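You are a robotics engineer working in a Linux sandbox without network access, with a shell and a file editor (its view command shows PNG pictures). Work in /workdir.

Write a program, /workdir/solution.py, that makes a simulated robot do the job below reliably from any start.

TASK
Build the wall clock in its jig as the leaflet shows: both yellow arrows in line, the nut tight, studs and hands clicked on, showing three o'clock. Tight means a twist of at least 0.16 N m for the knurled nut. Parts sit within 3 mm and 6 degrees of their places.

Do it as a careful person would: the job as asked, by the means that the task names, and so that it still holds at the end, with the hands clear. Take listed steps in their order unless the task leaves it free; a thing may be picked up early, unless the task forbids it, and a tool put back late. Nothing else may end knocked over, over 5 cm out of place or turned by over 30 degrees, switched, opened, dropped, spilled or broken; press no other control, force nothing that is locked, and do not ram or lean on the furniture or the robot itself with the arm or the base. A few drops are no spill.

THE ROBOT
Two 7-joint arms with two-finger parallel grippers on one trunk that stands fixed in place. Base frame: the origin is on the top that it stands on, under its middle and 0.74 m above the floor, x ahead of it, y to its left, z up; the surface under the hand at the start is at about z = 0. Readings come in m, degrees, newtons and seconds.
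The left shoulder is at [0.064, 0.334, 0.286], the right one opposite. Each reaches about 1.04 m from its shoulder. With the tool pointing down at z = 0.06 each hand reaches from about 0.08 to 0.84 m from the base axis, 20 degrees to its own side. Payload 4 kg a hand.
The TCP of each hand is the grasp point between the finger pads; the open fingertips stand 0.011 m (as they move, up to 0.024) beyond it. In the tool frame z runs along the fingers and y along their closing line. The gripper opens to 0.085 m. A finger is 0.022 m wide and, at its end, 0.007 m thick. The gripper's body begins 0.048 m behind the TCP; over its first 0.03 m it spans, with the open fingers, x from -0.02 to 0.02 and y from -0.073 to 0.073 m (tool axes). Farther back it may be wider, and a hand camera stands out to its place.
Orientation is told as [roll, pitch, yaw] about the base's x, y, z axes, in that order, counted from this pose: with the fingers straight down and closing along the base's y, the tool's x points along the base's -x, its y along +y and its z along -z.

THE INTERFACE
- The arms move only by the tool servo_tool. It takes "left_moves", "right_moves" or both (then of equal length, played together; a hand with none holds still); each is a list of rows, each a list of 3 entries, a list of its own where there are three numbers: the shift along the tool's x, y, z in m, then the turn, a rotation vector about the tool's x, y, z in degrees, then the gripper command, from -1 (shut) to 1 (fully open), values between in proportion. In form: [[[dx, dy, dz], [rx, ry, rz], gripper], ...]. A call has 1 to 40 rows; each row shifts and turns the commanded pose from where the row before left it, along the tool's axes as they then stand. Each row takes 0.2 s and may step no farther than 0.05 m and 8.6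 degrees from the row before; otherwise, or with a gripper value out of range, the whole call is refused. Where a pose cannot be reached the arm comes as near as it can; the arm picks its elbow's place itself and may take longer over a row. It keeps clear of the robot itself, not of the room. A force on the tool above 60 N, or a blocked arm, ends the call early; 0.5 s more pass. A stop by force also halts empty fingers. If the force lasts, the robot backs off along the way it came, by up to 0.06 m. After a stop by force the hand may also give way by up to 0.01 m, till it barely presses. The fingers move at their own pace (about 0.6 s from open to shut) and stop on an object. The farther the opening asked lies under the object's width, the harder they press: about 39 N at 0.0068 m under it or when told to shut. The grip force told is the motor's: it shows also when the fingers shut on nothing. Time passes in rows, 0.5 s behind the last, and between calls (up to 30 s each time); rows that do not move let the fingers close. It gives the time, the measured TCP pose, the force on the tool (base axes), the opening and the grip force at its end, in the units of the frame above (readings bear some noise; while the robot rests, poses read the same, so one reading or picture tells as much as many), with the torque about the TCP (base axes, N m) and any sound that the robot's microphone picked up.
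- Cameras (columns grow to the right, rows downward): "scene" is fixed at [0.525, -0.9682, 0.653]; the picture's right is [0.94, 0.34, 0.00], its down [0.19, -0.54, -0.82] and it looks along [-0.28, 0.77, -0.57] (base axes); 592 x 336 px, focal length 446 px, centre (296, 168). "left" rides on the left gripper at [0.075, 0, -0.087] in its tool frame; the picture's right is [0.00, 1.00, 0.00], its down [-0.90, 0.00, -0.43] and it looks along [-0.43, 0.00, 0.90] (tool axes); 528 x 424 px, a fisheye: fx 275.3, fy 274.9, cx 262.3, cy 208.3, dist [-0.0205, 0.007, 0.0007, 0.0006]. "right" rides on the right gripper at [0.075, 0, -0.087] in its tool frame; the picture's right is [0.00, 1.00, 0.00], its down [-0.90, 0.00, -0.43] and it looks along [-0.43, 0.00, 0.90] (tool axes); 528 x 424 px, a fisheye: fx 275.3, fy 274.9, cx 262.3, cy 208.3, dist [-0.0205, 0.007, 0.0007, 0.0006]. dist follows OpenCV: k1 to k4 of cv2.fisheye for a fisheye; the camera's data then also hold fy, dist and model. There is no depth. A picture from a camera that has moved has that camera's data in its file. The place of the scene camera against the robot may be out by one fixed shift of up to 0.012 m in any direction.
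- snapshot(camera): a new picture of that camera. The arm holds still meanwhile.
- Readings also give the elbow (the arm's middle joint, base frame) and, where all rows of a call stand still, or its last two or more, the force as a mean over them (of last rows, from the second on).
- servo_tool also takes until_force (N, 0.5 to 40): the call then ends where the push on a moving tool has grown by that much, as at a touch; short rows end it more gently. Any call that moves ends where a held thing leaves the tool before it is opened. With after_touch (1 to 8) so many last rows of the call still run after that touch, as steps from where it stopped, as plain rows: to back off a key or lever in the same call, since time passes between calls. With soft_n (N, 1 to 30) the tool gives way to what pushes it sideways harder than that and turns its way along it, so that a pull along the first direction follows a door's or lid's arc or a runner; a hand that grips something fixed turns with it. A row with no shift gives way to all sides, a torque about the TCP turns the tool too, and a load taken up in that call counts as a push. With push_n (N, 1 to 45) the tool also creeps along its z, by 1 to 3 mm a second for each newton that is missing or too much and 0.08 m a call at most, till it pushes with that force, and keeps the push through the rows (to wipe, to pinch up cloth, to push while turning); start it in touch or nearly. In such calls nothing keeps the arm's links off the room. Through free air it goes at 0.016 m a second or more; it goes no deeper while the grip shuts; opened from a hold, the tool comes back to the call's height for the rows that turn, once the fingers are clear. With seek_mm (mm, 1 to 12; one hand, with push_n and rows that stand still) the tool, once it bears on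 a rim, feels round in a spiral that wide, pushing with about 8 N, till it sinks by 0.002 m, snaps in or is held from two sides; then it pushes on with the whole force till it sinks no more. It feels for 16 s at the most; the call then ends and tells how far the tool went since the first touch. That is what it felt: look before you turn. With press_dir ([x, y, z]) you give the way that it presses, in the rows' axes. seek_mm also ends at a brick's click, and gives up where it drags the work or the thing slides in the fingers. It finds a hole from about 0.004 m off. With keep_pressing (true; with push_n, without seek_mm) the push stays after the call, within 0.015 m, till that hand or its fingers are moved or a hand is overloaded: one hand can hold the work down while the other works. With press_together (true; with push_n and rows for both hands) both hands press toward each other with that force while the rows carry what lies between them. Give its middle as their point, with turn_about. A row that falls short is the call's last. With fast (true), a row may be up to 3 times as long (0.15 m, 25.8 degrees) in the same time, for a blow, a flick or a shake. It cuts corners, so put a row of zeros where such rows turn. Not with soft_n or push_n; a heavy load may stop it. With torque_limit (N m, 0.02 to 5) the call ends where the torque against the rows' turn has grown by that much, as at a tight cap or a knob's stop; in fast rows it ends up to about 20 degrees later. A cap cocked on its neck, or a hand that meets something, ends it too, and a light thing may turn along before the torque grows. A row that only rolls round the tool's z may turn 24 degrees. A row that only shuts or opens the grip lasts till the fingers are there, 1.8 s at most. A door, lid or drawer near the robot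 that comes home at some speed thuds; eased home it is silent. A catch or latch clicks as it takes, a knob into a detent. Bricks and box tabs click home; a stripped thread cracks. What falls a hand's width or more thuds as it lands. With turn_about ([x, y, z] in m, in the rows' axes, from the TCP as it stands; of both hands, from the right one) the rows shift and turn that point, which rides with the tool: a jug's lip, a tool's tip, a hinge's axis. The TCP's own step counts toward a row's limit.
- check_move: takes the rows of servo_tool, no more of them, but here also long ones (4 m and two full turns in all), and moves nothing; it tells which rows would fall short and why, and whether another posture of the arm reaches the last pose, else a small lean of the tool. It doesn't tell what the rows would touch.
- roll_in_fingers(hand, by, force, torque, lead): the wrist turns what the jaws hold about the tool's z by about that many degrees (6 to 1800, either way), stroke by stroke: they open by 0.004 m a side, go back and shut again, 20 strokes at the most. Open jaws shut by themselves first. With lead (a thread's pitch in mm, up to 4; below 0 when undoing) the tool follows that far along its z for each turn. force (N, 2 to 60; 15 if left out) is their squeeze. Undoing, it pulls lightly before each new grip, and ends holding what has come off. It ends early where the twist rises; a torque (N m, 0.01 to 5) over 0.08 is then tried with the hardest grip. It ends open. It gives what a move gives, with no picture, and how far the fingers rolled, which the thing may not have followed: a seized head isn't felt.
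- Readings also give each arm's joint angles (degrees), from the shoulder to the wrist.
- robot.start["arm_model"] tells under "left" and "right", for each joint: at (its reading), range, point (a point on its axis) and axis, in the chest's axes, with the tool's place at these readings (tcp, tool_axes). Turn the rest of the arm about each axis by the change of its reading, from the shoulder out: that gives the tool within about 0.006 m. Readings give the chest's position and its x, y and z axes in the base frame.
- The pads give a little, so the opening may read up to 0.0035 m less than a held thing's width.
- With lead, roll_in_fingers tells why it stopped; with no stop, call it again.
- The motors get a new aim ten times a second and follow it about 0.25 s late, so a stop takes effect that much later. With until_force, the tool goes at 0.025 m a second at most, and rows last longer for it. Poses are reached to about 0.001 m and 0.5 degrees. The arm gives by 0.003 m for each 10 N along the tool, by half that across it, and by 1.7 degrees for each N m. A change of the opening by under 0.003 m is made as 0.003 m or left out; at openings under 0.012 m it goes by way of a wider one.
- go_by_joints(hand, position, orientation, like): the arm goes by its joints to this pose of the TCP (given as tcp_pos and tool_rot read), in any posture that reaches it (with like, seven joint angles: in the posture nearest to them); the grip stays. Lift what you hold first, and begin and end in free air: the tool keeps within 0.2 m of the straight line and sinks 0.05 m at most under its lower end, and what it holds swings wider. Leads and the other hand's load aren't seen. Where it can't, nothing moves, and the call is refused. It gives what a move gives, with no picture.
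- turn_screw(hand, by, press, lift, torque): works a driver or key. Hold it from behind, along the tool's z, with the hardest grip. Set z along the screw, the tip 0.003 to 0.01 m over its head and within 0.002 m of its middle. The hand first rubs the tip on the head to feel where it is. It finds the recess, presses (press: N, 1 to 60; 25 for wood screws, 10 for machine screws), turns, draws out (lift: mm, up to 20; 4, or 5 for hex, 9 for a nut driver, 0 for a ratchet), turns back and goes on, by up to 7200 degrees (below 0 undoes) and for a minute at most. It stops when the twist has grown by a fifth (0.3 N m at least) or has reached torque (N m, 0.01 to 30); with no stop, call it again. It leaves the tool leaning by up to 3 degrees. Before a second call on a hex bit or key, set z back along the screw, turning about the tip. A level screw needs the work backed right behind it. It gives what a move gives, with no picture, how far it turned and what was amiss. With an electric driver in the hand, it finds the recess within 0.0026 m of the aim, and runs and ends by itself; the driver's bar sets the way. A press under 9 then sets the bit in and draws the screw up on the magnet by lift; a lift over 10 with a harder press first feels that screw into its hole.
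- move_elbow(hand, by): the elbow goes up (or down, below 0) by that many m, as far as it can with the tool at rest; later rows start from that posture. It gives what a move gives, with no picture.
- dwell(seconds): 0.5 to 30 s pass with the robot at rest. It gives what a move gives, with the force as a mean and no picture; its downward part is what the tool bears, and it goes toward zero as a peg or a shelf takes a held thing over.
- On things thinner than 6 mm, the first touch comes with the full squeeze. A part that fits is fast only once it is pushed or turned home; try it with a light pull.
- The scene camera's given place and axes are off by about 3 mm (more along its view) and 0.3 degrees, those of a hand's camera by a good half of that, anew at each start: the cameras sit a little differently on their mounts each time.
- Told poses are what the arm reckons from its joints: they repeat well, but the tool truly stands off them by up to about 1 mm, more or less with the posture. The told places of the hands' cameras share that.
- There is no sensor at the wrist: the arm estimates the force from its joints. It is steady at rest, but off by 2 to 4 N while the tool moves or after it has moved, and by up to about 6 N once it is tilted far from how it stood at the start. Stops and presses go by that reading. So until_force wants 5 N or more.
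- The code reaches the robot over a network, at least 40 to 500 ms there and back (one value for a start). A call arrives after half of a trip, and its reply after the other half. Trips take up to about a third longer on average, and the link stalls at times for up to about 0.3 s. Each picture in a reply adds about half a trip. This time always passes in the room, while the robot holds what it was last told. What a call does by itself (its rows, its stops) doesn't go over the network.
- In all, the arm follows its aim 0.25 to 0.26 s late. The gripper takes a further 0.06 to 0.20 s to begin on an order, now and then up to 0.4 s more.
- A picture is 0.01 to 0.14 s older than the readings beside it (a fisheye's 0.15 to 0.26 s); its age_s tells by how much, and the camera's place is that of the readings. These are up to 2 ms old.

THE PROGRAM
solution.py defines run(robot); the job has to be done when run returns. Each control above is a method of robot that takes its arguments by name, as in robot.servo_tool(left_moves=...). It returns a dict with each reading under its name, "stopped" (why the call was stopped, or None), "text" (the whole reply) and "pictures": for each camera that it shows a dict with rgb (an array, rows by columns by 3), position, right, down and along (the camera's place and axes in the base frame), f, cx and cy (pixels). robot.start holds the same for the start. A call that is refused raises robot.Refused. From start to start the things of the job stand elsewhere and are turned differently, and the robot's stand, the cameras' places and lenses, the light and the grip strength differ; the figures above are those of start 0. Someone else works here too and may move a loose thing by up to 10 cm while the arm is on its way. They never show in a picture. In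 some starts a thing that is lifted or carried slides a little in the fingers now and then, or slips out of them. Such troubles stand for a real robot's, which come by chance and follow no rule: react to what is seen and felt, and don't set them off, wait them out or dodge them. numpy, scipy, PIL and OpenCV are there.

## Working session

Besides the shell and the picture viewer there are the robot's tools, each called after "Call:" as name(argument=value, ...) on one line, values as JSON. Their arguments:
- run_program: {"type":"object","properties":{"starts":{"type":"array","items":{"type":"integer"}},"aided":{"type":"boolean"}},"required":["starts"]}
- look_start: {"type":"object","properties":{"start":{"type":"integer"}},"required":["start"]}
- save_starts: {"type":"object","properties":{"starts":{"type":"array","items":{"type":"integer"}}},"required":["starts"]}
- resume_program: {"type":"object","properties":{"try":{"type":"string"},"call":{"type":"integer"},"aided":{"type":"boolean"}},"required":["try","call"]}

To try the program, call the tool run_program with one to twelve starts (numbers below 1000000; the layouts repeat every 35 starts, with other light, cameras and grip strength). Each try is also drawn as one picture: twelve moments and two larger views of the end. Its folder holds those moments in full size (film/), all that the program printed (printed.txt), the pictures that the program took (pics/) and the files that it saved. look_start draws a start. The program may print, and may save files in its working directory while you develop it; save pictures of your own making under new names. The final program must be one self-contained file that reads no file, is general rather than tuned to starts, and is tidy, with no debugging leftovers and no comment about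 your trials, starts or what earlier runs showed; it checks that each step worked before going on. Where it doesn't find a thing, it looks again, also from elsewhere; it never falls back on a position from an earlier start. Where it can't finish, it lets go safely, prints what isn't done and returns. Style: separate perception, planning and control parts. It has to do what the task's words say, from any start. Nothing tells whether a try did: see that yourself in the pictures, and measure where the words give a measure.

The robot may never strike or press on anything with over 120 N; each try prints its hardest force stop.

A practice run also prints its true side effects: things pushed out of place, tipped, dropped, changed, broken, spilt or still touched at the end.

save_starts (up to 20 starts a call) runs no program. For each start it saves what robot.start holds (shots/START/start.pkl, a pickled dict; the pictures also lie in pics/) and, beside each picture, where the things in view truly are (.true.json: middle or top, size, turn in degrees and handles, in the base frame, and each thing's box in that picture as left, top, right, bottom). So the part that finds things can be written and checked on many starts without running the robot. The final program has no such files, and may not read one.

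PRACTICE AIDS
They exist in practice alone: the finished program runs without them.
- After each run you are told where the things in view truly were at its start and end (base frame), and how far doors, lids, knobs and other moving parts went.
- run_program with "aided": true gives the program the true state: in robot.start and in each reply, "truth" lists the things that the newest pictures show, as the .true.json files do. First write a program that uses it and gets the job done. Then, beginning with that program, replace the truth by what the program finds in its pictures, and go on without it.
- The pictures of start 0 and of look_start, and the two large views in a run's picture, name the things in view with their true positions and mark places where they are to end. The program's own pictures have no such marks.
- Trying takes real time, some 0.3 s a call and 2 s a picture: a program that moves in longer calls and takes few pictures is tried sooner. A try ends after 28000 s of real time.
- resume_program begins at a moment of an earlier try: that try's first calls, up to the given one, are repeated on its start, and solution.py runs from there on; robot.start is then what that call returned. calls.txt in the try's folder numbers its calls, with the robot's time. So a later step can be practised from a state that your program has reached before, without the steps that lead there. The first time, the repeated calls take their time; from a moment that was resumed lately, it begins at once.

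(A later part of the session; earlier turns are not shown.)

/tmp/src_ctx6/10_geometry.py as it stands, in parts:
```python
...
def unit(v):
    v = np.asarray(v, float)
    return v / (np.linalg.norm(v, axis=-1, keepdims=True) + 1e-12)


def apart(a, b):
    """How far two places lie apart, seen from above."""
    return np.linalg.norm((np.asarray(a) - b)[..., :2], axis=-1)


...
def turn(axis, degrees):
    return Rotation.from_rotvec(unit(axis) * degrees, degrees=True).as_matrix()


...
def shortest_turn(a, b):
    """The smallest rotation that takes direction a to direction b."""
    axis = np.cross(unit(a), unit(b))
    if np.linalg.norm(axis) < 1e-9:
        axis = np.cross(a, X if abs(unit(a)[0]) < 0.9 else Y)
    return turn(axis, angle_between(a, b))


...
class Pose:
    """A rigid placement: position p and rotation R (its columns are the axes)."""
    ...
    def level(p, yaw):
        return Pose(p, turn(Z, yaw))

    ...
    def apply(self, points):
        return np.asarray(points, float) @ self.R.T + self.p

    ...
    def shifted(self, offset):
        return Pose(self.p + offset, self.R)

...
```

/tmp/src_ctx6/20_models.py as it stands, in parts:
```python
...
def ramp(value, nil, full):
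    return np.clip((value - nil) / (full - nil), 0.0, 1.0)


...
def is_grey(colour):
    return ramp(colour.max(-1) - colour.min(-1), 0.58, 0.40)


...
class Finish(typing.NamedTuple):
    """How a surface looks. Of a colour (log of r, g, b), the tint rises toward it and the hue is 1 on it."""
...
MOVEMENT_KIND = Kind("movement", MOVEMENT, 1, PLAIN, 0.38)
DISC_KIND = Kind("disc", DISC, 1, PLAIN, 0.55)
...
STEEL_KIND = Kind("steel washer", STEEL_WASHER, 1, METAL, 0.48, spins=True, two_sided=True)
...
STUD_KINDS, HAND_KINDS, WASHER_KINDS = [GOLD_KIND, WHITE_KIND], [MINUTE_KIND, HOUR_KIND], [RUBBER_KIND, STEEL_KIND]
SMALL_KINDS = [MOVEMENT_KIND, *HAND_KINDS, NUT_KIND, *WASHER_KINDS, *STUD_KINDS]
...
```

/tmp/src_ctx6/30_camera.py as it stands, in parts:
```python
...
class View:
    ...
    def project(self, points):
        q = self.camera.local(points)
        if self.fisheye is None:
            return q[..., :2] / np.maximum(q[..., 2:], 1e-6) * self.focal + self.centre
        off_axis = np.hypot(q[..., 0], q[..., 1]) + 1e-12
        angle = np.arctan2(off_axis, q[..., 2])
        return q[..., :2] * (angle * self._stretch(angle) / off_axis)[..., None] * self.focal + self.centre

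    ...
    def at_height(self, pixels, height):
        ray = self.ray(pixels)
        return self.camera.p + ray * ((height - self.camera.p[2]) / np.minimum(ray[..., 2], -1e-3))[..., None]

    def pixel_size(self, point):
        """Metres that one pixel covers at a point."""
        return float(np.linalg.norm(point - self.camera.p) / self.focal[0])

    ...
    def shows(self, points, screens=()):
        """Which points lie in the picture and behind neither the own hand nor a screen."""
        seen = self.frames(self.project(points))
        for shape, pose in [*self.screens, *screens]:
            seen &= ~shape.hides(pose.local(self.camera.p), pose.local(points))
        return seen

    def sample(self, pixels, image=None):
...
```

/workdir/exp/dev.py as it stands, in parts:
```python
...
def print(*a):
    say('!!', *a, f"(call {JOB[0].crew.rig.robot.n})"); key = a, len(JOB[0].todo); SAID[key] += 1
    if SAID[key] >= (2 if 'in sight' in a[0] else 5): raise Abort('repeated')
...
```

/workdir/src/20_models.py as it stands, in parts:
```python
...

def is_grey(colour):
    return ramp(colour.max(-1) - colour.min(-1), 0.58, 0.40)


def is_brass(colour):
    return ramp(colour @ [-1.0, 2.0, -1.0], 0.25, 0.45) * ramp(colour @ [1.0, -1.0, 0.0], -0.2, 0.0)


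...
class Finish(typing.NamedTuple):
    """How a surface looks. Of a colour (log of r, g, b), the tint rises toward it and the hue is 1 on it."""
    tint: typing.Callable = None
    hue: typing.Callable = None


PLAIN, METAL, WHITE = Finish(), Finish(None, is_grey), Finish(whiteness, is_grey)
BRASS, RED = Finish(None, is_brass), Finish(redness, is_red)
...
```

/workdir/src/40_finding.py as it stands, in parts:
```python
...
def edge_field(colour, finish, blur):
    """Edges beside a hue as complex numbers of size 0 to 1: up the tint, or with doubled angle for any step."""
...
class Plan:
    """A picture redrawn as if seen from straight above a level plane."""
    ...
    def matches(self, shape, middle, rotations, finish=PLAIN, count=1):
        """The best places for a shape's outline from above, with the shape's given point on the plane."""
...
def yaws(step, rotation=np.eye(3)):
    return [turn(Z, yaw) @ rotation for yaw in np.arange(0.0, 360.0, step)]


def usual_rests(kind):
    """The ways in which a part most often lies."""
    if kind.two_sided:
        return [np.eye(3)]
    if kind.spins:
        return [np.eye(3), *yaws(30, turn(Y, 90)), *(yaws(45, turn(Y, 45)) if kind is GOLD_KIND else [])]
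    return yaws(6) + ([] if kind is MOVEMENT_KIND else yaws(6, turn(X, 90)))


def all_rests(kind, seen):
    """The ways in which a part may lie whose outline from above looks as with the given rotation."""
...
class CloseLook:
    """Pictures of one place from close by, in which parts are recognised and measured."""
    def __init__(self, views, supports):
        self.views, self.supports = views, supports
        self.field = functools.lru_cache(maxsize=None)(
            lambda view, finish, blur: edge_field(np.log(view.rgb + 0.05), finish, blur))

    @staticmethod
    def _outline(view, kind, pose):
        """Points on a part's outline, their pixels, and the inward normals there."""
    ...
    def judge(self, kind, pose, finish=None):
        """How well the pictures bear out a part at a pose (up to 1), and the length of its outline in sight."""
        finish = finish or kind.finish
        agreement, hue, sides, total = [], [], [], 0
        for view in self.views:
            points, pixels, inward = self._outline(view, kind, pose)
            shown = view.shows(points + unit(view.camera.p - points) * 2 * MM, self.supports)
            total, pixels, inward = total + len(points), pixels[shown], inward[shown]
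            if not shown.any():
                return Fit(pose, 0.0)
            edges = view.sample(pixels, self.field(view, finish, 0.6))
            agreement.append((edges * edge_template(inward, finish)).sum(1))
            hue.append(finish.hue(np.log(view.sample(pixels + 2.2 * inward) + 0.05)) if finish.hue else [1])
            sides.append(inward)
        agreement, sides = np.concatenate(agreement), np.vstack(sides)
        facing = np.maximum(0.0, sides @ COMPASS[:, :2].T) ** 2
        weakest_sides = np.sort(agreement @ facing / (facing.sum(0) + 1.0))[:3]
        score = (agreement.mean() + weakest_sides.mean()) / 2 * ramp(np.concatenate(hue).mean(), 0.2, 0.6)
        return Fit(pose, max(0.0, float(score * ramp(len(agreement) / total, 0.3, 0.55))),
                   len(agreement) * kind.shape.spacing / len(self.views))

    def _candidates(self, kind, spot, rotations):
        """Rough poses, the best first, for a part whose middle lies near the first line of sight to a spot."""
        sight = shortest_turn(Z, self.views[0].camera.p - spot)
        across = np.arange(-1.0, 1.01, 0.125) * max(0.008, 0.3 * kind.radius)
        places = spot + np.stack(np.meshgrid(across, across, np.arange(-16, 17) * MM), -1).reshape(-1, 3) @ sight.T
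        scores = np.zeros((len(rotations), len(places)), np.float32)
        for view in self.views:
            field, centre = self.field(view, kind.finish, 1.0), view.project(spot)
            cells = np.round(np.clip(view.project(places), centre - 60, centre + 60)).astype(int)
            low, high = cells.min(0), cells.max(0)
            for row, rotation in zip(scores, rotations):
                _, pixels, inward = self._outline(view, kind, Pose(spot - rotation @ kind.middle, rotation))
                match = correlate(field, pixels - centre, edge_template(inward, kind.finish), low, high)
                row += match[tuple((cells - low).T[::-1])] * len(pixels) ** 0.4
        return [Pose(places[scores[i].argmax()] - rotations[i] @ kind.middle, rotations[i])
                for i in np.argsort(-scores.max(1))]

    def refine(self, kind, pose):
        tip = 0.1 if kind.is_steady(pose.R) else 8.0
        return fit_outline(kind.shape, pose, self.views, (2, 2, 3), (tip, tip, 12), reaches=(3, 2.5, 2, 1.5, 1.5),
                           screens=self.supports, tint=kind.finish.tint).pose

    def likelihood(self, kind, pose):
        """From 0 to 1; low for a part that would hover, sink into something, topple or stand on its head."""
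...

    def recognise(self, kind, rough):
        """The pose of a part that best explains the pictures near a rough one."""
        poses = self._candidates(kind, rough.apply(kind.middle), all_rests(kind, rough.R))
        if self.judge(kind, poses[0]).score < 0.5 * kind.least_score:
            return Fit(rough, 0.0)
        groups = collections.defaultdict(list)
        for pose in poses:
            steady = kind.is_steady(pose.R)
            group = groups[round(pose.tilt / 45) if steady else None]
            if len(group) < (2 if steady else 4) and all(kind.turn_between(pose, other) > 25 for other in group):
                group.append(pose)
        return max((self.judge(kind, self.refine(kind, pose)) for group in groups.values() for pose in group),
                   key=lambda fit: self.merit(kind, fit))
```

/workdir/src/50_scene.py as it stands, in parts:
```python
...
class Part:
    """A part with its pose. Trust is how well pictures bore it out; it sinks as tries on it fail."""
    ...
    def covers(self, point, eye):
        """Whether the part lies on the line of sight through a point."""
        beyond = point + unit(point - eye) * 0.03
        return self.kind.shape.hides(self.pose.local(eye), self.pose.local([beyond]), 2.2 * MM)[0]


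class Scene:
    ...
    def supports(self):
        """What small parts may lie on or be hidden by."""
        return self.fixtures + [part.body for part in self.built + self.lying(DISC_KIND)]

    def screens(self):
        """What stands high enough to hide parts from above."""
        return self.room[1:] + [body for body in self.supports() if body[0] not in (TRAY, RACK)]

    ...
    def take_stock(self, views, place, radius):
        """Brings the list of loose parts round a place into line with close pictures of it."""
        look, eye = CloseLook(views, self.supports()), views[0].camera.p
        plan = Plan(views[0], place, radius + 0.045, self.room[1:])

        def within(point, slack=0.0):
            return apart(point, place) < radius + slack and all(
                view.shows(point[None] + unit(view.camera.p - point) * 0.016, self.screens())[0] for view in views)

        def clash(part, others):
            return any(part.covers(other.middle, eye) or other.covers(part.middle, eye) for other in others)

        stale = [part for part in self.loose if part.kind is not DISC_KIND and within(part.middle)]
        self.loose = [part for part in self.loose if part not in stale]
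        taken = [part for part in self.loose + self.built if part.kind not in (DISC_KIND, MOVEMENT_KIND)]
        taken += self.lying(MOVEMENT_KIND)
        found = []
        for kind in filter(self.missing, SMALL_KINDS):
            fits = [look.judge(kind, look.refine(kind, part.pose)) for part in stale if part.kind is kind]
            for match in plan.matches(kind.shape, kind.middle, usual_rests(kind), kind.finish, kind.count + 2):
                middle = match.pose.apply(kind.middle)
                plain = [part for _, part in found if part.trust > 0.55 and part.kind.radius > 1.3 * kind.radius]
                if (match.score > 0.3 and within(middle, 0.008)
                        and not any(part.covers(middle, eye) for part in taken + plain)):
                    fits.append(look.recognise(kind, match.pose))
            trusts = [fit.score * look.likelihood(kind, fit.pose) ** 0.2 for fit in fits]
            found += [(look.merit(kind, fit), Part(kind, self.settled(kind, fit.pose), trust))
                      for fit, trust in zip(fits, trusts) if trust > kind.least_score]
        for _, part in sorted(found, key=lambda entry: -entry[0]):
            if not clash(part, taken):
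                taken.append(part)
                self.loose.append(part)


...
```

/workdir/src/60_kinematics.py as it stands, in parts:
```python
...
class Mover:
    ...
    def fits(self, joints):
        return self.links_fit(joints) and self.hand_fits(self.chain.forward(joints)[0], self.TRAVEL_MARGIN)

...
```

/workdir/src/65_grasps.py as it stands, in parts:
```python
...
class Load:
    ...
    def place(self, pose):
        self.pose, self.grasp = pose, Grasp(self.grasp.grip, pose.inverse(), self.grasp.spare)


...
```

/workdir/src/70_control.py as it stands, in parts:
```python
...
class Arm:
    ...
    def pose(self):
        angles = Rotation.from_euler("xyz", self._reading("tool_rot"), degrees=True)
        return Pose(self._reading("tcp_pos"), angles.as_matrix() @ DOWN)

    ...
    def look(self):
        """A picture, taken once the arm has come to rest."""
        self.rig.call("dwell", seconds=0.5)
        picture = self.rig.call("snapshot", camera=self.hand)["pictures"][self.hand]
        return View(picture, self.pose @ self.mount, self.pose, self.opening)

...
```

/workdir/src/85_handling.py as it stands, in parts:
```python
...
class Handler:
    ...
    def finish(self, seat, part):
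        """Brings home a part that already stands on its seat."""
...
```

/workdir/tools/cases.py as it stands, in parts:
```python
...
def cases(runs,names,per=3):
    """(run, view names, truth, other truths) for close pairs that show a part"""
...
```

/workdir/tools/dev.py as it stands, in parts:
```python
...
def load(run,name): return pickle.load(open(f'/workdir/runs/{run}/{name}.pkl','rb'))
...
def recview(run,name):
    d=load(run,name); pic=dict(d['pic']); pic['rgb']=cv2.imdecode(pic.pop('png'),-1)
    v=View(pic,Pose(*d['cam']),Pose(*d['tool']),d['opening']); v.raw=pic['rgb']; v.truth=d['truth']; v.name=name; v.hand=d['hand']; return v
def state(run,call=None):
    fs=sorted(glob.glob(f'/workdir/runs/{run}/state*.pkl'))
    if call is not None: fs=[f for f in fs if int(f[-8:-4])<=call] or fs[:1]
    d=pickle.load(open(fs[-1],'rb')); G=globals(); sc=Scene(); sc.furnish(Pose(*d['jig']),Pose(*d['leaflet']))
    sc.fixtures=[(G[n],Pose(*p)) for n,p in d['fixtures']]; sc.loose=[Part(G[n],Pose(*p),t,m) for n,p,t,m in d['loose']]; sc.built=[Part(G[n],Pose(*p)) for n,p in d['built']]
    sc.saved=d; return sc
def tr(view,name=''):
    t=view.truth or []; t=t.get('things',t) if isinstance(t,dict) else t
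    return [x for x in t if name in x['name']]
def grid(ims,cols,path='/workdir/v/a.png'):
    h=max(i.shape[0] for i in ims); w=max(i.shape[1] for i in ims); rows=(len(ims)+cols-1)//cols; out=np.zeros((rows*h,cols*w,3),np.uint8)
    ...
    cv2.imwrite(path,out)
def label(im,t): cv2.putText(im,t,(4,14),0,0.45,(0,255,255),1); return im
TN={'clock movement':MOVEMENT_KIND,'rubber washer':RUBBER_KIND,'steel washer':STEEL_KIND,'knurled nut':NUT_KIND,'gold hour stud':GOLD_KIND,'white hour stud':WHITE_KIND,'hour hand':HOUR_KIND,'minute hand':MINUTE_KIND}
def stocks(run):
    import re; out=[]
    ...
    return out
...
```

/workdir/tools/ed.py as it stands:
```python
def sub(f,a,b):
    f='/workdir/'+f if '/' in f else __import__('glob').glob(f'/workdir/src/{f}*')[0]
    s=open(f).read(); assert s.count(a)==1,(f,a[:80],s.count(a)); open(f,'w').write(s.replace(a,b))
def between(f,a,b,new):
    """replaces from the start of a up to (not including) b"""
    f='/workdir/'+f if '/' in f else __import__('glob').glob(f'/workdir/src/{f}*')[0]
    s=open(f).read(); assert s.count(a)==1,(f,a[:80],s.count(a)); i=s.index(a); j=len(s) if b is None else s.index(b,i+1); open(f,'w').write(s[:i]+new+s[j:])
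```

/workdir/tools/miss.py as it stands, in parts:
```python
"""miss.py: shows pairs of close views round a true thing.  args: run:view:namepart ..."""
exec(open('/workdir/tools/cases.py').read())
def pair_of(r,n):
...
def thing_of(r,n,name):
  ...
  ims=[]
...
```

View /workdir/v/a.png

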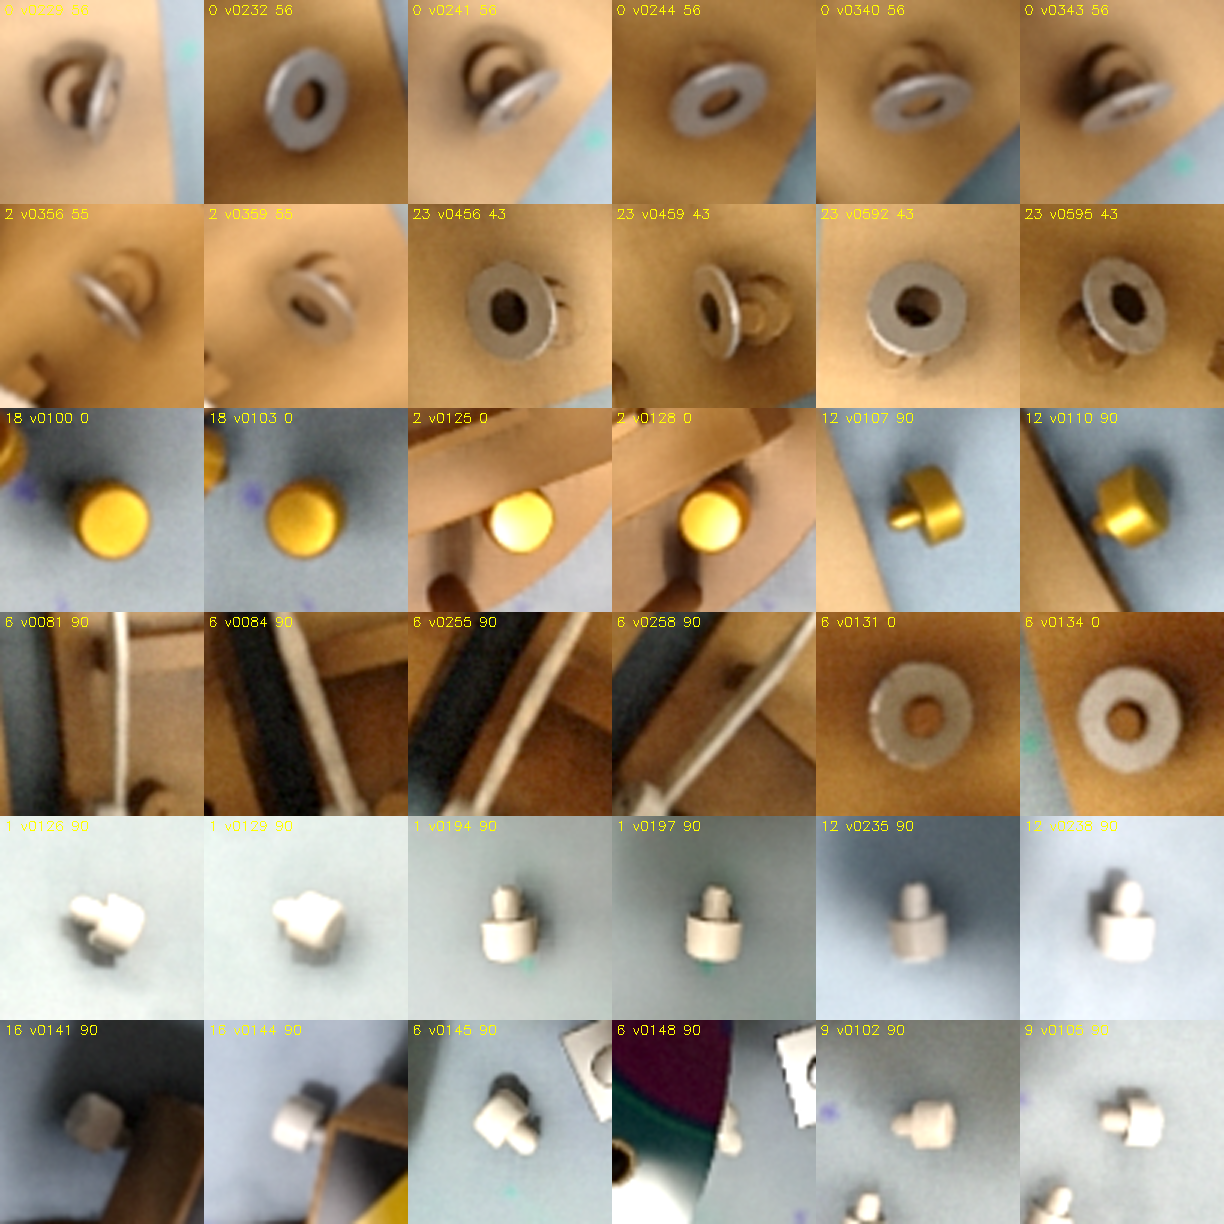

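```bash
cd /workdir; cat > tools/stage.py <<'EOF'
exec(open('/workdir/tools/miss.py').read().split("if __name__")[0])
for a in sys.argv[1:]:
    r,n,name=a.split(':'); r='025_start'+r if '_' not in r else r; ns,pl=pair_of(r,n); t=thing_of(r,n,name); c=np.array(t['centre']); kind=TN[t['name']]
    sc=state(r,int(n[1:])); vs=[recview(r,m) for m in ns]; place=sc.jig.apply(pl); look=CloseLook(vs,sc.supports())
    out=[]
    for v in vs:
        plan=Plan(v,place,0.095,sc.room[1:]); ms=plan.matches(kind.shape,kind.middle,usual_rests(kind),kind.finish,30)
        near=[(i,m) for i,m in enumerate(ms) if np.linalg.norm(v.project(m.pose.apply(kind.middle))-v.project(c))*v.pixel_size(c)<max(0.008,0.3*kind.radius)]
        out.append('#%d %.2f'%(near[0][0],near[0][1].score) if near else 'none')
    m=vs[0].at_height(vs[0].project(c),place[2]); rough=Pose.level(np.zeros(3),0 if kind.spins else t['yaw']+90); rough=rough.shifted(m-rough.apply(kind.middle))
    f=look.recognise(kind,rough)
    print(a,'tilt',t['tilt'],'off %.0f'%(apart(c,place)*1000),'plan',out,'| fit %.2f tilt %.0f'%(f.score,f.pose.tilt),np.round((f.pose.apply(kind.middle)-c)*1000,1),'lik %.2f'%look.likelihood(kind,f.pose),'single',[round(CloseLook([v],sc.supports()).judge(kind,f.pose).score,2) for v in vs],'least',kind.least_score,'shown',[bool(v.shows(c[None]+unit(v.camera.p-c)*0.016,sc.screens())[0]) for v in vs])
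EOF
OMP_NUM_THREADS=1 python3 tools/stage.py 0:v0229:steel 0:v0241:steel 0:v0260:steel 0:v0340:steel 2:v0356:steel 23:v0456:steel 23:v0480:steel 23:v0592:steel 18:v0106:gold 2:v0125:gold 12:v0107:gold 12:v0753:gold 6:v0081:minute 6:v0087:minute 6:v0255:minute 6:v0131:steel 1:v0126:white 1:v0209:white 1:v0194:white 1:v0203:white 12:v0235:white 16:v0141:white 9:v0102:white 6:v0217:movement; grep -h "stock \['v0126'\|stock \['v0194'" runs/025_start1/log.txt | cut -c1-250;  grep -h "stock \['v0107'\|stock \['v0235'" runs/025_start12/log.txt | cut -c1-300;  grep -h "stock \['v0102'" runs/025_start9/log.txt | cut -c1-300
```

```text
0:v0229:steel tilt 56 off 6 plan ['#29 0.10', '#0 0.44'] | fit 0.55 tilt 57 [ 0.5 -1.1  0.7] lik 0.73 single [0.28, 0.75] least 0.48 shown [True, True]
0:v0241:steel tilt 56 off 4 plan ['#11 0.13', '#2 0.29'] | fit 0.54 tilt 57 [ 0.5 -1.1  1. ] lik 0.78 single [0.28, 0.72] least 0.48 shown [True, True]
0:v0260:steel tilt 56 off 5 plan ['#4 0.22', 'none'] | fit 0.53 tilt 57 [ 0.6 -0.5  1.2] lik 0.81 single [0.65, 0.34] least 0.48 shown [True, True]
0:v0340:steel tilt 56 off 4 plan ['#12 0.14', '#5 0.17'] | fit 0.55 tilt 57 [ 0.3 -0.7  0.8] lik 0.78 single [0.64, 0.41] least 0.48 shown [True, True]
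2:v0356:steel tilt 55 off 7 plan ['none', 'none'] | fit 0.00 tilt 0 [-0.8 -0.8  2.4] lik 0.57 single [0.0, 0.0] least 0.48 shown [True, True]
23:v0456:steel tilt 43 off 10 plan ['#3 0.18', '#22 0.10'] | fit 0.00 tilt 0 [0.3 1.1 3.3] lik 0.47 single [0.0, 0.0] least 0.48 shown [True, True]
23:v0480:steel tilt 43 off 2 plan ['#4 0.17', '#14 0.13'] | fit 0.00 tilt 0 [-1.4 -0.9 -4. ] lik 0.10 single [0.01, 0.0] least 0.48 shown [True, True]
23:v0592:steel tilt 43 off 4 plan ['#0 0.58', '#3 0.18'] | fit 0.41 tilt 46 [-0.7  0.2  1.3] lik 0.85 single [0.57, 0.04] least 0.48 shown [True, True]
18:v0106:gold tilt 45 off 2 plan ['#1 0.36', '#1 0.27'] | fit 0.29 tilt 51 [-0.7 -1.  -0.4] lik 0.82 single [0.35, 0.23] least 0.38 shown [True, True]
2:v0125:gold tilt 0 off 10 plan ['#0 0.30', '#0 0.40'] | fit 0.46 tilt 16 [ 1.2  0.1 -1. ] lik 0.88 single [0.3, 0.52] least 0.38 shown [True, True]
12:v0107:gold tilt 90 off 4 plan ['#3 0.32', '#0 0.42'] | fit 0.38 tilt 90 [0.4 0.5 0.2] lik 0.98 single [0.28, 0.45] least 0.38 shown [True, True]
12:v0753:gold tilt 90 off 1 plan ['#0 0.28', '#0 0.37'] | fit 0.33 tilt 90 [0.3 0.7 0.2] lik 0.98 single [0.34, 0.29] least 0.38 shown [True, True]
6:v0081:minute tilt 90 off 4 plan ['#4 0.37', '#0 0.54'] | fit 0.00 tilt 0 [-3.5  0.  -8. ] lik 0.27 single [0.0, 0.0] least 0.5 shown [True, True]
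6:v0087:minute tilt 90 off 29 plan ['#0 0.47', '#6 0.37'] | fit 0.00 tilt 0 [-0.1  3.2 -8. ] lik 0.27 single [0.0, 0.0] least 0.5 shown [True, True]
6:v0255:minute tilt 90 off 28 plan ['#11 0.29', '#2 0.43'] | fit 0.00 tilt 0 [-0.3  2.3 -8. ] lik 0.25 single [0.0, 0.0] least 0.5 shown [True, True]
6:v0131:steel tilt 0 off 4 plan ['#7 0.16', '#0 0.67'] | fit 0.47 tilt 0 [ 0.6 -0.2 -0.4] lik 0.80 single [0.01, 0.76] least 0.48 shown [True, True]
1:v0126:white tilt 90 off 2 plan ['#0 0.52', '#0 0.58'] | fit 0.30 tilt 90 [-0.1 -0.6 -0.7] lik 0.95 single [0.35, 0.24] least 0.36 shown [True, True]
1:v0209:white tilt 90 off 2 plan ['#0 0.60', '#1 0.59'] | fit 0.36 tilt 90 [ 0.3 -0.9 -0.5] lik 0.98 single [0.36, 0.34] least 0.36 shown [True, True]
1:v0194:white tilt 90 off 2 plan ['#0 0.45', '#1 0.46'] | fit 0.44 tilt 78 [ 0.1 -1.   0.6] lik 0.53 single [0.33, 0.55] least 0.36 shown [True, True]
1:v0203:white tilt 90 off 4 plan ['#0 0.51', '#1 0.42'] | fit 0.36 tilt 90 [-0.3 -1.  -0.4] lik 0.99 single [0.37, 0.33] least 0.36 shown [True, True]
12:v0235:white tilt 90 off 3 plan ['#7 0.39', '#0 0.59'] | fit 0.38 tilt 90 [0.1 0.3 1.4] lik 0.78 single [0.32, 0.43] least 0.36 shown [True, True]
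16:v0141:white tilt 90 off 4 plan ['#4 0.37', '#1 0.55'] | fit 0.29 tilt 90 [-0.7 -1.  -0.3] lik 1.00 single [0.11, 0.35] least 0.36 shown [True, True]
9:v0102:white tilt 90 off 3 plan ['#0 0.63', '#1 0.49'] | fit 0.47 tilt 90 [-0.2 -0.6  1.1] lik 0.85 single [0.6, 0.36] least 0.36 shown [True, True]
6:v0217:movement tilt 0 off 22 plan ['#0 0.50', '#0 0.48'] | fit 0.60 tilt 0 [  0.4  -0.1 -18.1] lik 0.97 single [0.6, 0.58] least 0.38 shown [True, True]
> stock ['v0126', 'v0129'] at [-245.9 -160.2   12. ]:  cpu 0.8
> stock ['v0194', 'v0197'] at [-170.1 -212.1    6.6]: white stud@[-166.3 -166.9    6. ] tilt 90 yaw 167.9 tr 0.49 cpu 1.7
> stock ['v0107', 'v0110'] at [ -27.5 -287.5   11.7]: knurled nut@[ -73.3 -243.     7.7] tilt 0 yaw -166.3 tr 0.66 cpu 2.1
> stock ['v0235', 'v0238'] at [-126.4   84.8    5.3]: white stud@[-88.9 127.4   6. ] tilt 90 yaw 169.1 tr 0.48 cpu 1.6
> stock ['v0102', 'v0105'] at [-139.3  -77.9   11.9]: white stud@[-88.4 -94.5   5.9] tilt 90 yaw -146.4 tr 0.61; white stud@[-135.1  -77.5    5.9] tilt 90 yaw -152.2 tr 0.47 cpu 3.8
```

```bash
cd /workdir; cat > /tmp/e2.py <<'EOF'
exec(open('/workdir/tools/ed.py').read())
sub('20','''    return ramp(colour.max(-1) - colour.min(-1), 0.58, 0.40)
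''','''    chroma = colour.max(-1) - colour.min(-1)
    return ramp(chroma / np.maximum(0.7, cv2.blur(chroma, (41, 41))), 0.83, 0.57)
''')
sub('20','''Of a colour (log of r, g, b), the tint rises toward it and the hue is 1 on it."""''','''In a picture (log of r, g, b), the tint rises toward it and the hue is 1 on it."""''')
sub('40','''            lambda view, finish, blur: edge_field(np.log(view.rgb + 0.05), finish, blur))
''','''            lambda view, finish, blur: edge_field(np.log(view.rgb + 0.05), finish, blur))
        self.hue = functools.lru_cache(maxsize=None)(
            lambda view, finish: finish.hue(np.log(view.rgb + 0.05)).astype(np.float32))
''')
sub('40','''finish.hue(np.log(view.sample(pixels + 2.2 * inward) + 0.05)) if''','''view.sample(pixels + 2.2 * inward, self.hue(view, finish)) if''')
sub('40','''    def _candidates(self, kind, spot, rotations):
        """Rough poses, the best first, for a part whose middle lies near the first line of sight to a spot."""
        sight = shortest_turn(Z, self.views[0].camera.p - spot)''','''    def _candidates(self, kind, spot, eye, rotations):
        """Rough poses, the best first, for a part whose middle lies near the line of sight to a spot."""
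        sight = shortest_turn(Z, eye - spot)''')
sub('40','''    def recognise(self, kind, rough):
        """The pose of a part that best explains the pictures near a rough one."""
        poses = self._candidates(kind, rough.apply(kind.middle), all_rests(kind, rough.R))
        if self.judge(kind, poses[0]).score < 0.5 * kind.least_score:''','''    def recognise(self, kind, rough, eye):
        """The pose of a part that best explains the pictures near a rough one, which was seen from the eye."""
        poses = self._candidates(kind, rough.apply(kind.middle), eye, all_rests(kind, rough.R))
        if max(self.judge(kind, pose).score for pose in poses[:3]) < 0.4 * kind.least_score:''')
sub('40','''        return [np.eye(3)]
    if kind.spins:''','''        return [np.eye(3), *(yaws(36, turn(Y, 55))[:5] if kind is STEEL_KIND else [])]
    if kind.spins:''')
sub('50','''        plan = Plan(views[0], place, radius + 0.045, self.room[1:])
''','''        plans = [Plan(view, place, radius + 0.045, self.room[1:]) for view in views]
''')
between('50','''            for match in plan.matches(kind.shape, kind.middle, usual_rests(kind), kind.finish, kind.count + 2):''','''            trusts = [''','''            matches = [(match, plan.view.camera.p) for plan in plans for match in plan.matches(
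                kind.shape, kind.middle, usual_rests(kind), kind.finish, kind.count + 2) if match.score > 0.25]
            for match, seen_from in sorted(matches, key=lambda entry: -entry[0].score):
                middle = match.pose.apply(kind.middle)
                known = taken + [part for _, part in found if part.trust > 0.55 and part.kind.radius > 1.3 * kind.radius]
                known += [Part(kind, fit.pose) for fit in fits[len(stale):] if fit.score > kind.least_score]
                if within(middle, 0.008) and not any(part.covers(middle, seen_from) for part in known):
                    fits.append(look.recognise(kind, match.pose, seen_from))
''')
sub('50','''fits[len(stale):] if''','''fits[again:] if''')
sub('50','''for part in stale if part.kind is kind]
''','''for part in stale if part.kind is kind]
            again = len(fits)
''')
sub('tools/cases.py','look.recognise(kind,rough)','look.recognise(kind,rough,vs[0].camera.p)')
sub('tools/stage.py','look.recognise(kind,rough)','look.recognise(kind,rough,vs[0].camera.p)')
EOF
python3 /tmp/e2.py; OMP_NUM_THREADS=1 python3 tools/stage.py 0:v0229:steel 0:v0340:steel 2:v0356:steel 23:v0456:steel 23:v0480:steel 23:v0592:steel 6:v0081:minute 6:v0087:minute 6:v0255:minute 6:v0131:steel; ls runs | grep -E "02[345]" | tr '\n' ' '; for r in runs/02[345]*; do grep -c "> stock" $r/log.txt; done 2>/dev/null | tr '\n' ' '
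```

```text
0:v0229:steel tilt 56 off 6 plan ['#8 0.23', '#0 0.53'] | fit 0.55 tilt 57 [ 0.5 -1.1  0.7] lik 0.73 single [0.28, 0.75] least 0.48 shown [True, True]
0:v0340:steel tilt 56 off 4 plan ['#3 0.30', '#13 0.19'] | fit 0.56 tilt 57 [ 0.3 -0.7  0.8] lik 0.78 single [0.66, 0.42] least 0.48 shown [True, True]
2:v0356:steel tilt 55 off 7 plan ['none', '#26 0.15'] | fit 0.00 tilt 0 [-0.8 -0.8  2.4] lik 0.57 single [0.0, 0.0] least 0.48 shown [True, True]
23:v0456:steel tilt 43 off 10 plan ['#2 0.26', '#5 0.22'] | fit 0.00 tilt 0 [0.3 1.1 3.3] lik 0.47 single [0.03, 0.0] least 0.48 shown [True, True]
23:v0480:steel tilt 43 off 2 plan ['#3 0.25', '#3 0.25'] | fit 0.00 tilt 0 [-1.4 -0.9 -4. ] lik 0.10 single [0.02, 0.0] least 0.48 shown [True, True]
23:v0592:steel tilt 43 off 4 plan ['#0 0.58', '#0 0.47'] | fit 0.60 tilt 45 [-0.7  0.2  1.1] lik 0.87 single [0.56, 0.62] least 0.48 shown [True, True]
6:v0081:minute tilt 90 off 4 plan ['#4 0.37', '#0 0.62'] | fit 0.00 tilt 0 [-3.5  0.  -8. ] lik 0.27 single [0.0, 0.0] least 0.5 shown [True, True]
6:v0087:minute tilt 90 off 29 plan ['#0 0.53', '#6 0.37'] | fit 0.00 tilt 0 [-0.1  3.2 -8. ] lik 0.27 single [0.0, 0.0] least 0.5 shown [True, True]
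6:v0255:minute tilt 90 off 28 plan ['#0 0.39', '#2 0.45'] | fit 0.00 tilt 0 [-0.3  2.3 -8. ] lik 0.25 single [0.0, 0.0] least 0.5 shown [True, True]
6:v0131:steel tilt 0 off 4 plan ['#0 0.56', '#0 0.67'] | fit 0.74 tilt 0 [ 0.6 -0.2 -0.4] lik 0.79 single [0.66, 0.76] least 0.48 shown [True, True]
023_start0 023_start2 023_start7 023_start9 024_start0 025_start0 025_start1 025_start12 025_start13 025_start16 025_start18 025_start2 025_start23 025_start3 025_start6 025_start7 025_start9 15 44 29 25 0 40 72 58 39 37 34 54 42 0 38 24 21 
```

```bash
cd /workdir; cat > /tmp/h.py <<'EOF'
exec(open('/workdir/tools/miss.py').read().split("if __name__")[0])
ims=[]
for a in sys.argv[1:]:
    r,n,name=a.split(':'); r='025_start'+r; ns,pl=pair_of(r,n); t=thing_of(r,n,name); c=np.array(t['centre']); kind=TN[t['name']]
    for m in ns:
        v=recview(r,m); N=70 if 'min' in name else 35; k=1.5 if 'min' in name else 3; u=v.project(c).astype(int); col=np.log(v.rgb+0.05)
        crop=lambda im:cv2.resize(cv2.copyMakeBorder(im,N,N,N,N,0)[u[1]:u[1]+2*N,u[0]:u[0]+2*N],None,fx=k,fy=k)
        g=lambda x:np.dstack([np.clip(x*255,0,255).astype(np.uint8)]*3)
        ims+=[label(crop((v.rgb[...,::-1]*255).astype(np.uint8)),a),crop(g((col.max(-1)-col.min(-1))/2)),crop(g(kind.finish.hue(col)))]
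        ch=(col.max(-1)-col.min(-1)); print(a,'chroma p5,p50',np.round(np.percentile(ch[u[1]-12:u[1]+12,u[0]-12:u[0]+12],[10,30]),2),np.round(cv2.blur(ch,(41,41))[u[1],u[0]],2),np.round(np.median(ch[max(0,u[1]-30):u[1]+30,u[0]-30:u[0]+30]),2))
grid(ims,6)
EOF
python3 /tmp/h.py 2:v0356:steel 23:v0456:steel 23:v0480:steel 6:v0081:minute 6:v0255:minute
```

```text
2:v0356:steel chroma p5,p50 [0.48 0.8 ] 1.05 1.08
2:v0356:steel chroma p5,p50 [0.54 0.7 ] 0.83 0.82
23:v0456:steel chroma p5,p50 [0.48 0.53] 0.71 0.79
23:v0456:steel chroma p5,p50 [0.53 0.83] 1.03 1.05
23:v0480:steel chroma p5,p50 [0.44 0.48] 0.68 0.72
23:v0480:steel chroma p5,p50 [0.42 0.88] 1.08 1.14
6:v0081:minute chroma p5,p50 [0.34 0.66] 0.69 0.67
6:v0081:minute chroma p5,p50 [0.13 0.28] 0.63 0.92
6:v0255:minute chroma p5,p50 [0.21 0.46] 0.75 0.97
6:v0255:minute chroma p5,p50 [0.38 0.76] 0.88 0.97
```

View /workdir/v/a.png

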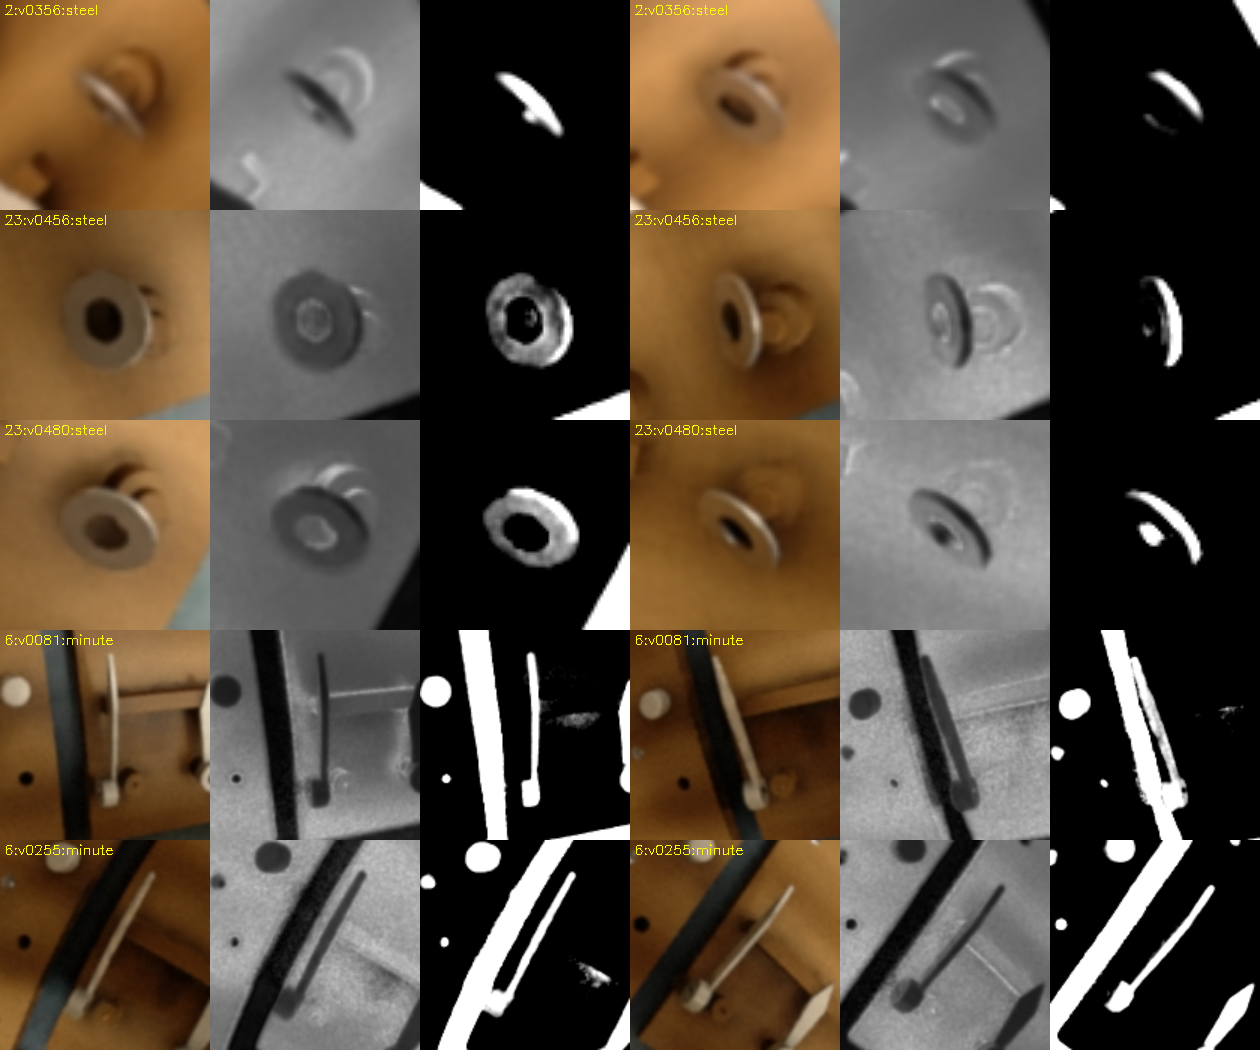

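```bash
cd /workdir; cat > /tmp/e3.py <<'EOF'
exec(open('/workdir/tools/ed.py').read())
between('20','def is_grey(colour):','def is_brass','''def relative_chroma(colour):
    """How colourful each spot is beside its surroundings, whose light a grey thing throws back."""
    chroma = colour.max(-1) - colour.min(-1)
    return chroma / np.maximum(0.7, cv2.blur(chroma, (41, 41)))


def is_white(colour):
    return ramp(relative_chroma(colour), 0.85, 0.6)


def is_steel(colour):
    return ramp(relative_chroma(colour), 0.96, 0.82)


''')
sub('20','Finish(None, is_grey), Finish(whiteness, is_grey)','Finish(None, is_steel), Finish(whiteness, is_white)')
sub('40','''        if max(self.judge(kind, pose).score for pose in poses[:3]) < 0.4 * kind.least_score:''','''        if self.judge(kind, self.refine(kind, poses[0])).score < 0.4 * kind.least_score:''')
EOF
python3 /tmp/e3.py; cat > tools/stock.py <<'EOF'
exec(open('/workdir/tools/miss.py').read().split("if __name__")[0])
for a in sys.argv[1:]:
    r,n,name=a.split(':'); r='025_start'+r if '_' not in r else r; ns,pl=pair_of(r,n); t=thing_of(r,n,name); c=np.array(t['centre']); kind=TN[t['name']]
    sc=state(r,int(n[1:])); vs=[recview(r,m) for m in ns]; place=sc.jig.apply(pl); sc.loose=[p for p in sc.loose if p.kind is DISC_KIND]; t0=time.time()
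    sc.take_stock(vs,place,0.05)
    print(a,'tilt',t['tilt'],'%.1fs'%(time.time()-t0),[f'{p.kind.name} {apart(p.middle,c)*1000:.0f}mm t{p.pose.tilt:.0f} {p.trust:.2f}' for p in sc.loose if p.kind is not DISC_KIND])
EOF
OMP_NUM_THREADS=1 python3 tools/stock.py 0:v0229:steel 0:v0340:steel 2:v0356:steel 23:v0456:steel 23:v0480:steel 23:v0592:steel 6:v0081:minute 6:v0087:minute 6:v0255:minute 6:v0131:steel
```

```text
0:v0229:steel tilt 56 9.1s ['hour hand 49mm t0 0.77']
0:v0340:steel tilt 56 9.3s ['hour hand 50mm t0 0.75']
2:v0356:steel tilt 55 8.9s ['knurled nut 49mm t0 0.74', 'hour hand 42mm t0 0.77']
23:v0456:steel tilt 43 10.2s ['hour hand 41mm t0 0.75', 'knurled nut 61mm t0 0.67', 'steel washer 1mm t46 0.48']
23:v0480:steel tilt 43 13.4s ['hour hand 41mm t0 0.79']
23:v0592:steel tilt 43 12.9s ['hour hand 41mm t0 0.75', 'steel washer 1mm t45 0.62', 'gold stud 59mm t34 0.41']
6:v0081:minute tilt 90 21.8s ['white stud 44mm t0 0.78', 'hour hand 54mm t0 0.68', 'minute hand 0mm t90 0.54']
6:v0087:minute tilt 90 22.6s ['white stud 44mm t0 0.71', 'white stud 29mm t148 0.47']
6:v0255:minute tilt 90 13.1s ['hour hand 54mm t0 0.71', 'minute hand 1mm t90 0.51', 'white stud 84mm t122 0.41']
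6:v0131:steel tilt 0 17.1s ['hour hand 49mm t0 0.78', 'steel washer 1mm t0 0.72', 'rubber washer 52mm t0 0.65', 'knurled nut 57mm t0 0.56']
```

```bash
cd /workdir; cat > tools/cands.py <<'EOF'
"""cands.py part: all candidate fits (true and false) in a sample of close pairs"""
exec(open('/workdir/tools/cases.py').read())
part=int(sys.argv[1]); jobs=[]
for d in sorted(glob.glob('runs/02[35]_start*')):
    r=d[5:]
    if not glob.glob(d+'/state*'): continue
    seen=[]
    for ns,pl in stocks(r):
        if sum(np.linalg.norm(pl-q)<0.035 for q in seen)<1 and len(state(r,int(ns[0][1:])).built)<3: jobs.append((r,ns,pl))
        seen.append(pl)
print(len(jobs),flush=True); out=[]
for r,ns,pl in jobs[part::2]:
    sc=state(r,int(ns[0][1:])); vs=[recview(r,m) for m in ns]; place=sc.jig.apply(pl); look=CloseLook(vs,sc.supports()); fits=[]
    plans=[Plan(v,place,0.095,sc.room[1:]) for v in vs]
    def within(p): return apart(p,place)<0.058 and all(v.shows(p[None]+unit(v.camera.p-p)*0.016,sc.screens())[0] for v in vs)
    for kind in SMALL_KINDS[1:]:
        ms=sorted([(m,p.view.camera.p) for p in plans for m in p.matches(kind.shape,kind.middle,usual_rests(kind),kind.finish,kind.count+1) if m.score>(0.4 if kind in HAND_KINDS else 0.27)],key=lambda e:-e[0].score)
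        done=[]; n=0
        for m,eye in ms:
            mid=m.pose.apply(kind.middle)
            if not within(mid) or any(p.covers(mid,eye) for p in done) or n>=min(kind.count+1,5): continue
            f=look.recognise(kind,m.pose,eye); n+=1
            if f.score>0.15: fits.append((kind.name,f.pose.p,f.pose.R,f.score,m.score)); done.append(Part(kind,f.pose))
    for t in tr(vs[0]):
        if t['name'] not in TN or TN[t['name']] is MOVEMENT_KIND or not within(np.array(t['centre'])): continue
        kind=TN[t['name']]; c=np.array(t['centre'])
        if any(n==kind.name and np.linalg.norm(Pose(p,R).apply(kind.middle)-c)<0.003 for n,p,R,_,_ in fits): continue
        rough=Pose.level(np.zeros(3),0 if kind.spins else t['yaw']+90); rough=rough.shifted(c-rough.apply(kind.middle))
        f=look.recognise(kind,rough,vs[0].camera.p)
        if f.score>0: fits.append((kind.name,f.pose.p,f.pose.R,f.score,0.0))
    out.append((r,ns,pl,fits)); pickle.dump(out,open(f'/tmp/cands{part}.pkl','wb'))
print('done')
EOF
for i in 0 1; do OMP_NUM_THREADS=1 nohup python3 tools/cands.py $i > /tmp/cands$i.log 2>&1 & done; sleep 45; cat /tmp/cands?.log; python3 -c "
import pickle; print(len(pickle.load(open('/tmp/cands0.pkl','rb'))))"; grep -n "slipped\|doesn't go onto\|isn't where it was" runs/025_start*/log.txt | cut -c1-140
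```

```text
289
289
8
runs/025_start0/log.txt:656:!! Setback: the steel washer doesn't go onto its seat. (call 557)
runs/025_start16/log.txt:219:!! Setback: the white stud isn't where it was. (call 195)
runs/025_start16/log.txt:379:!! Setback: the white stud isn't where it was. (call 333)
runs/025_start23/log.txt:423:!! Setback: the movement doesn't go onto its seat. (call 349)
runs/025_start6/log.txt:315:!! Setback: the movement isn't where it was. (call 276)
```

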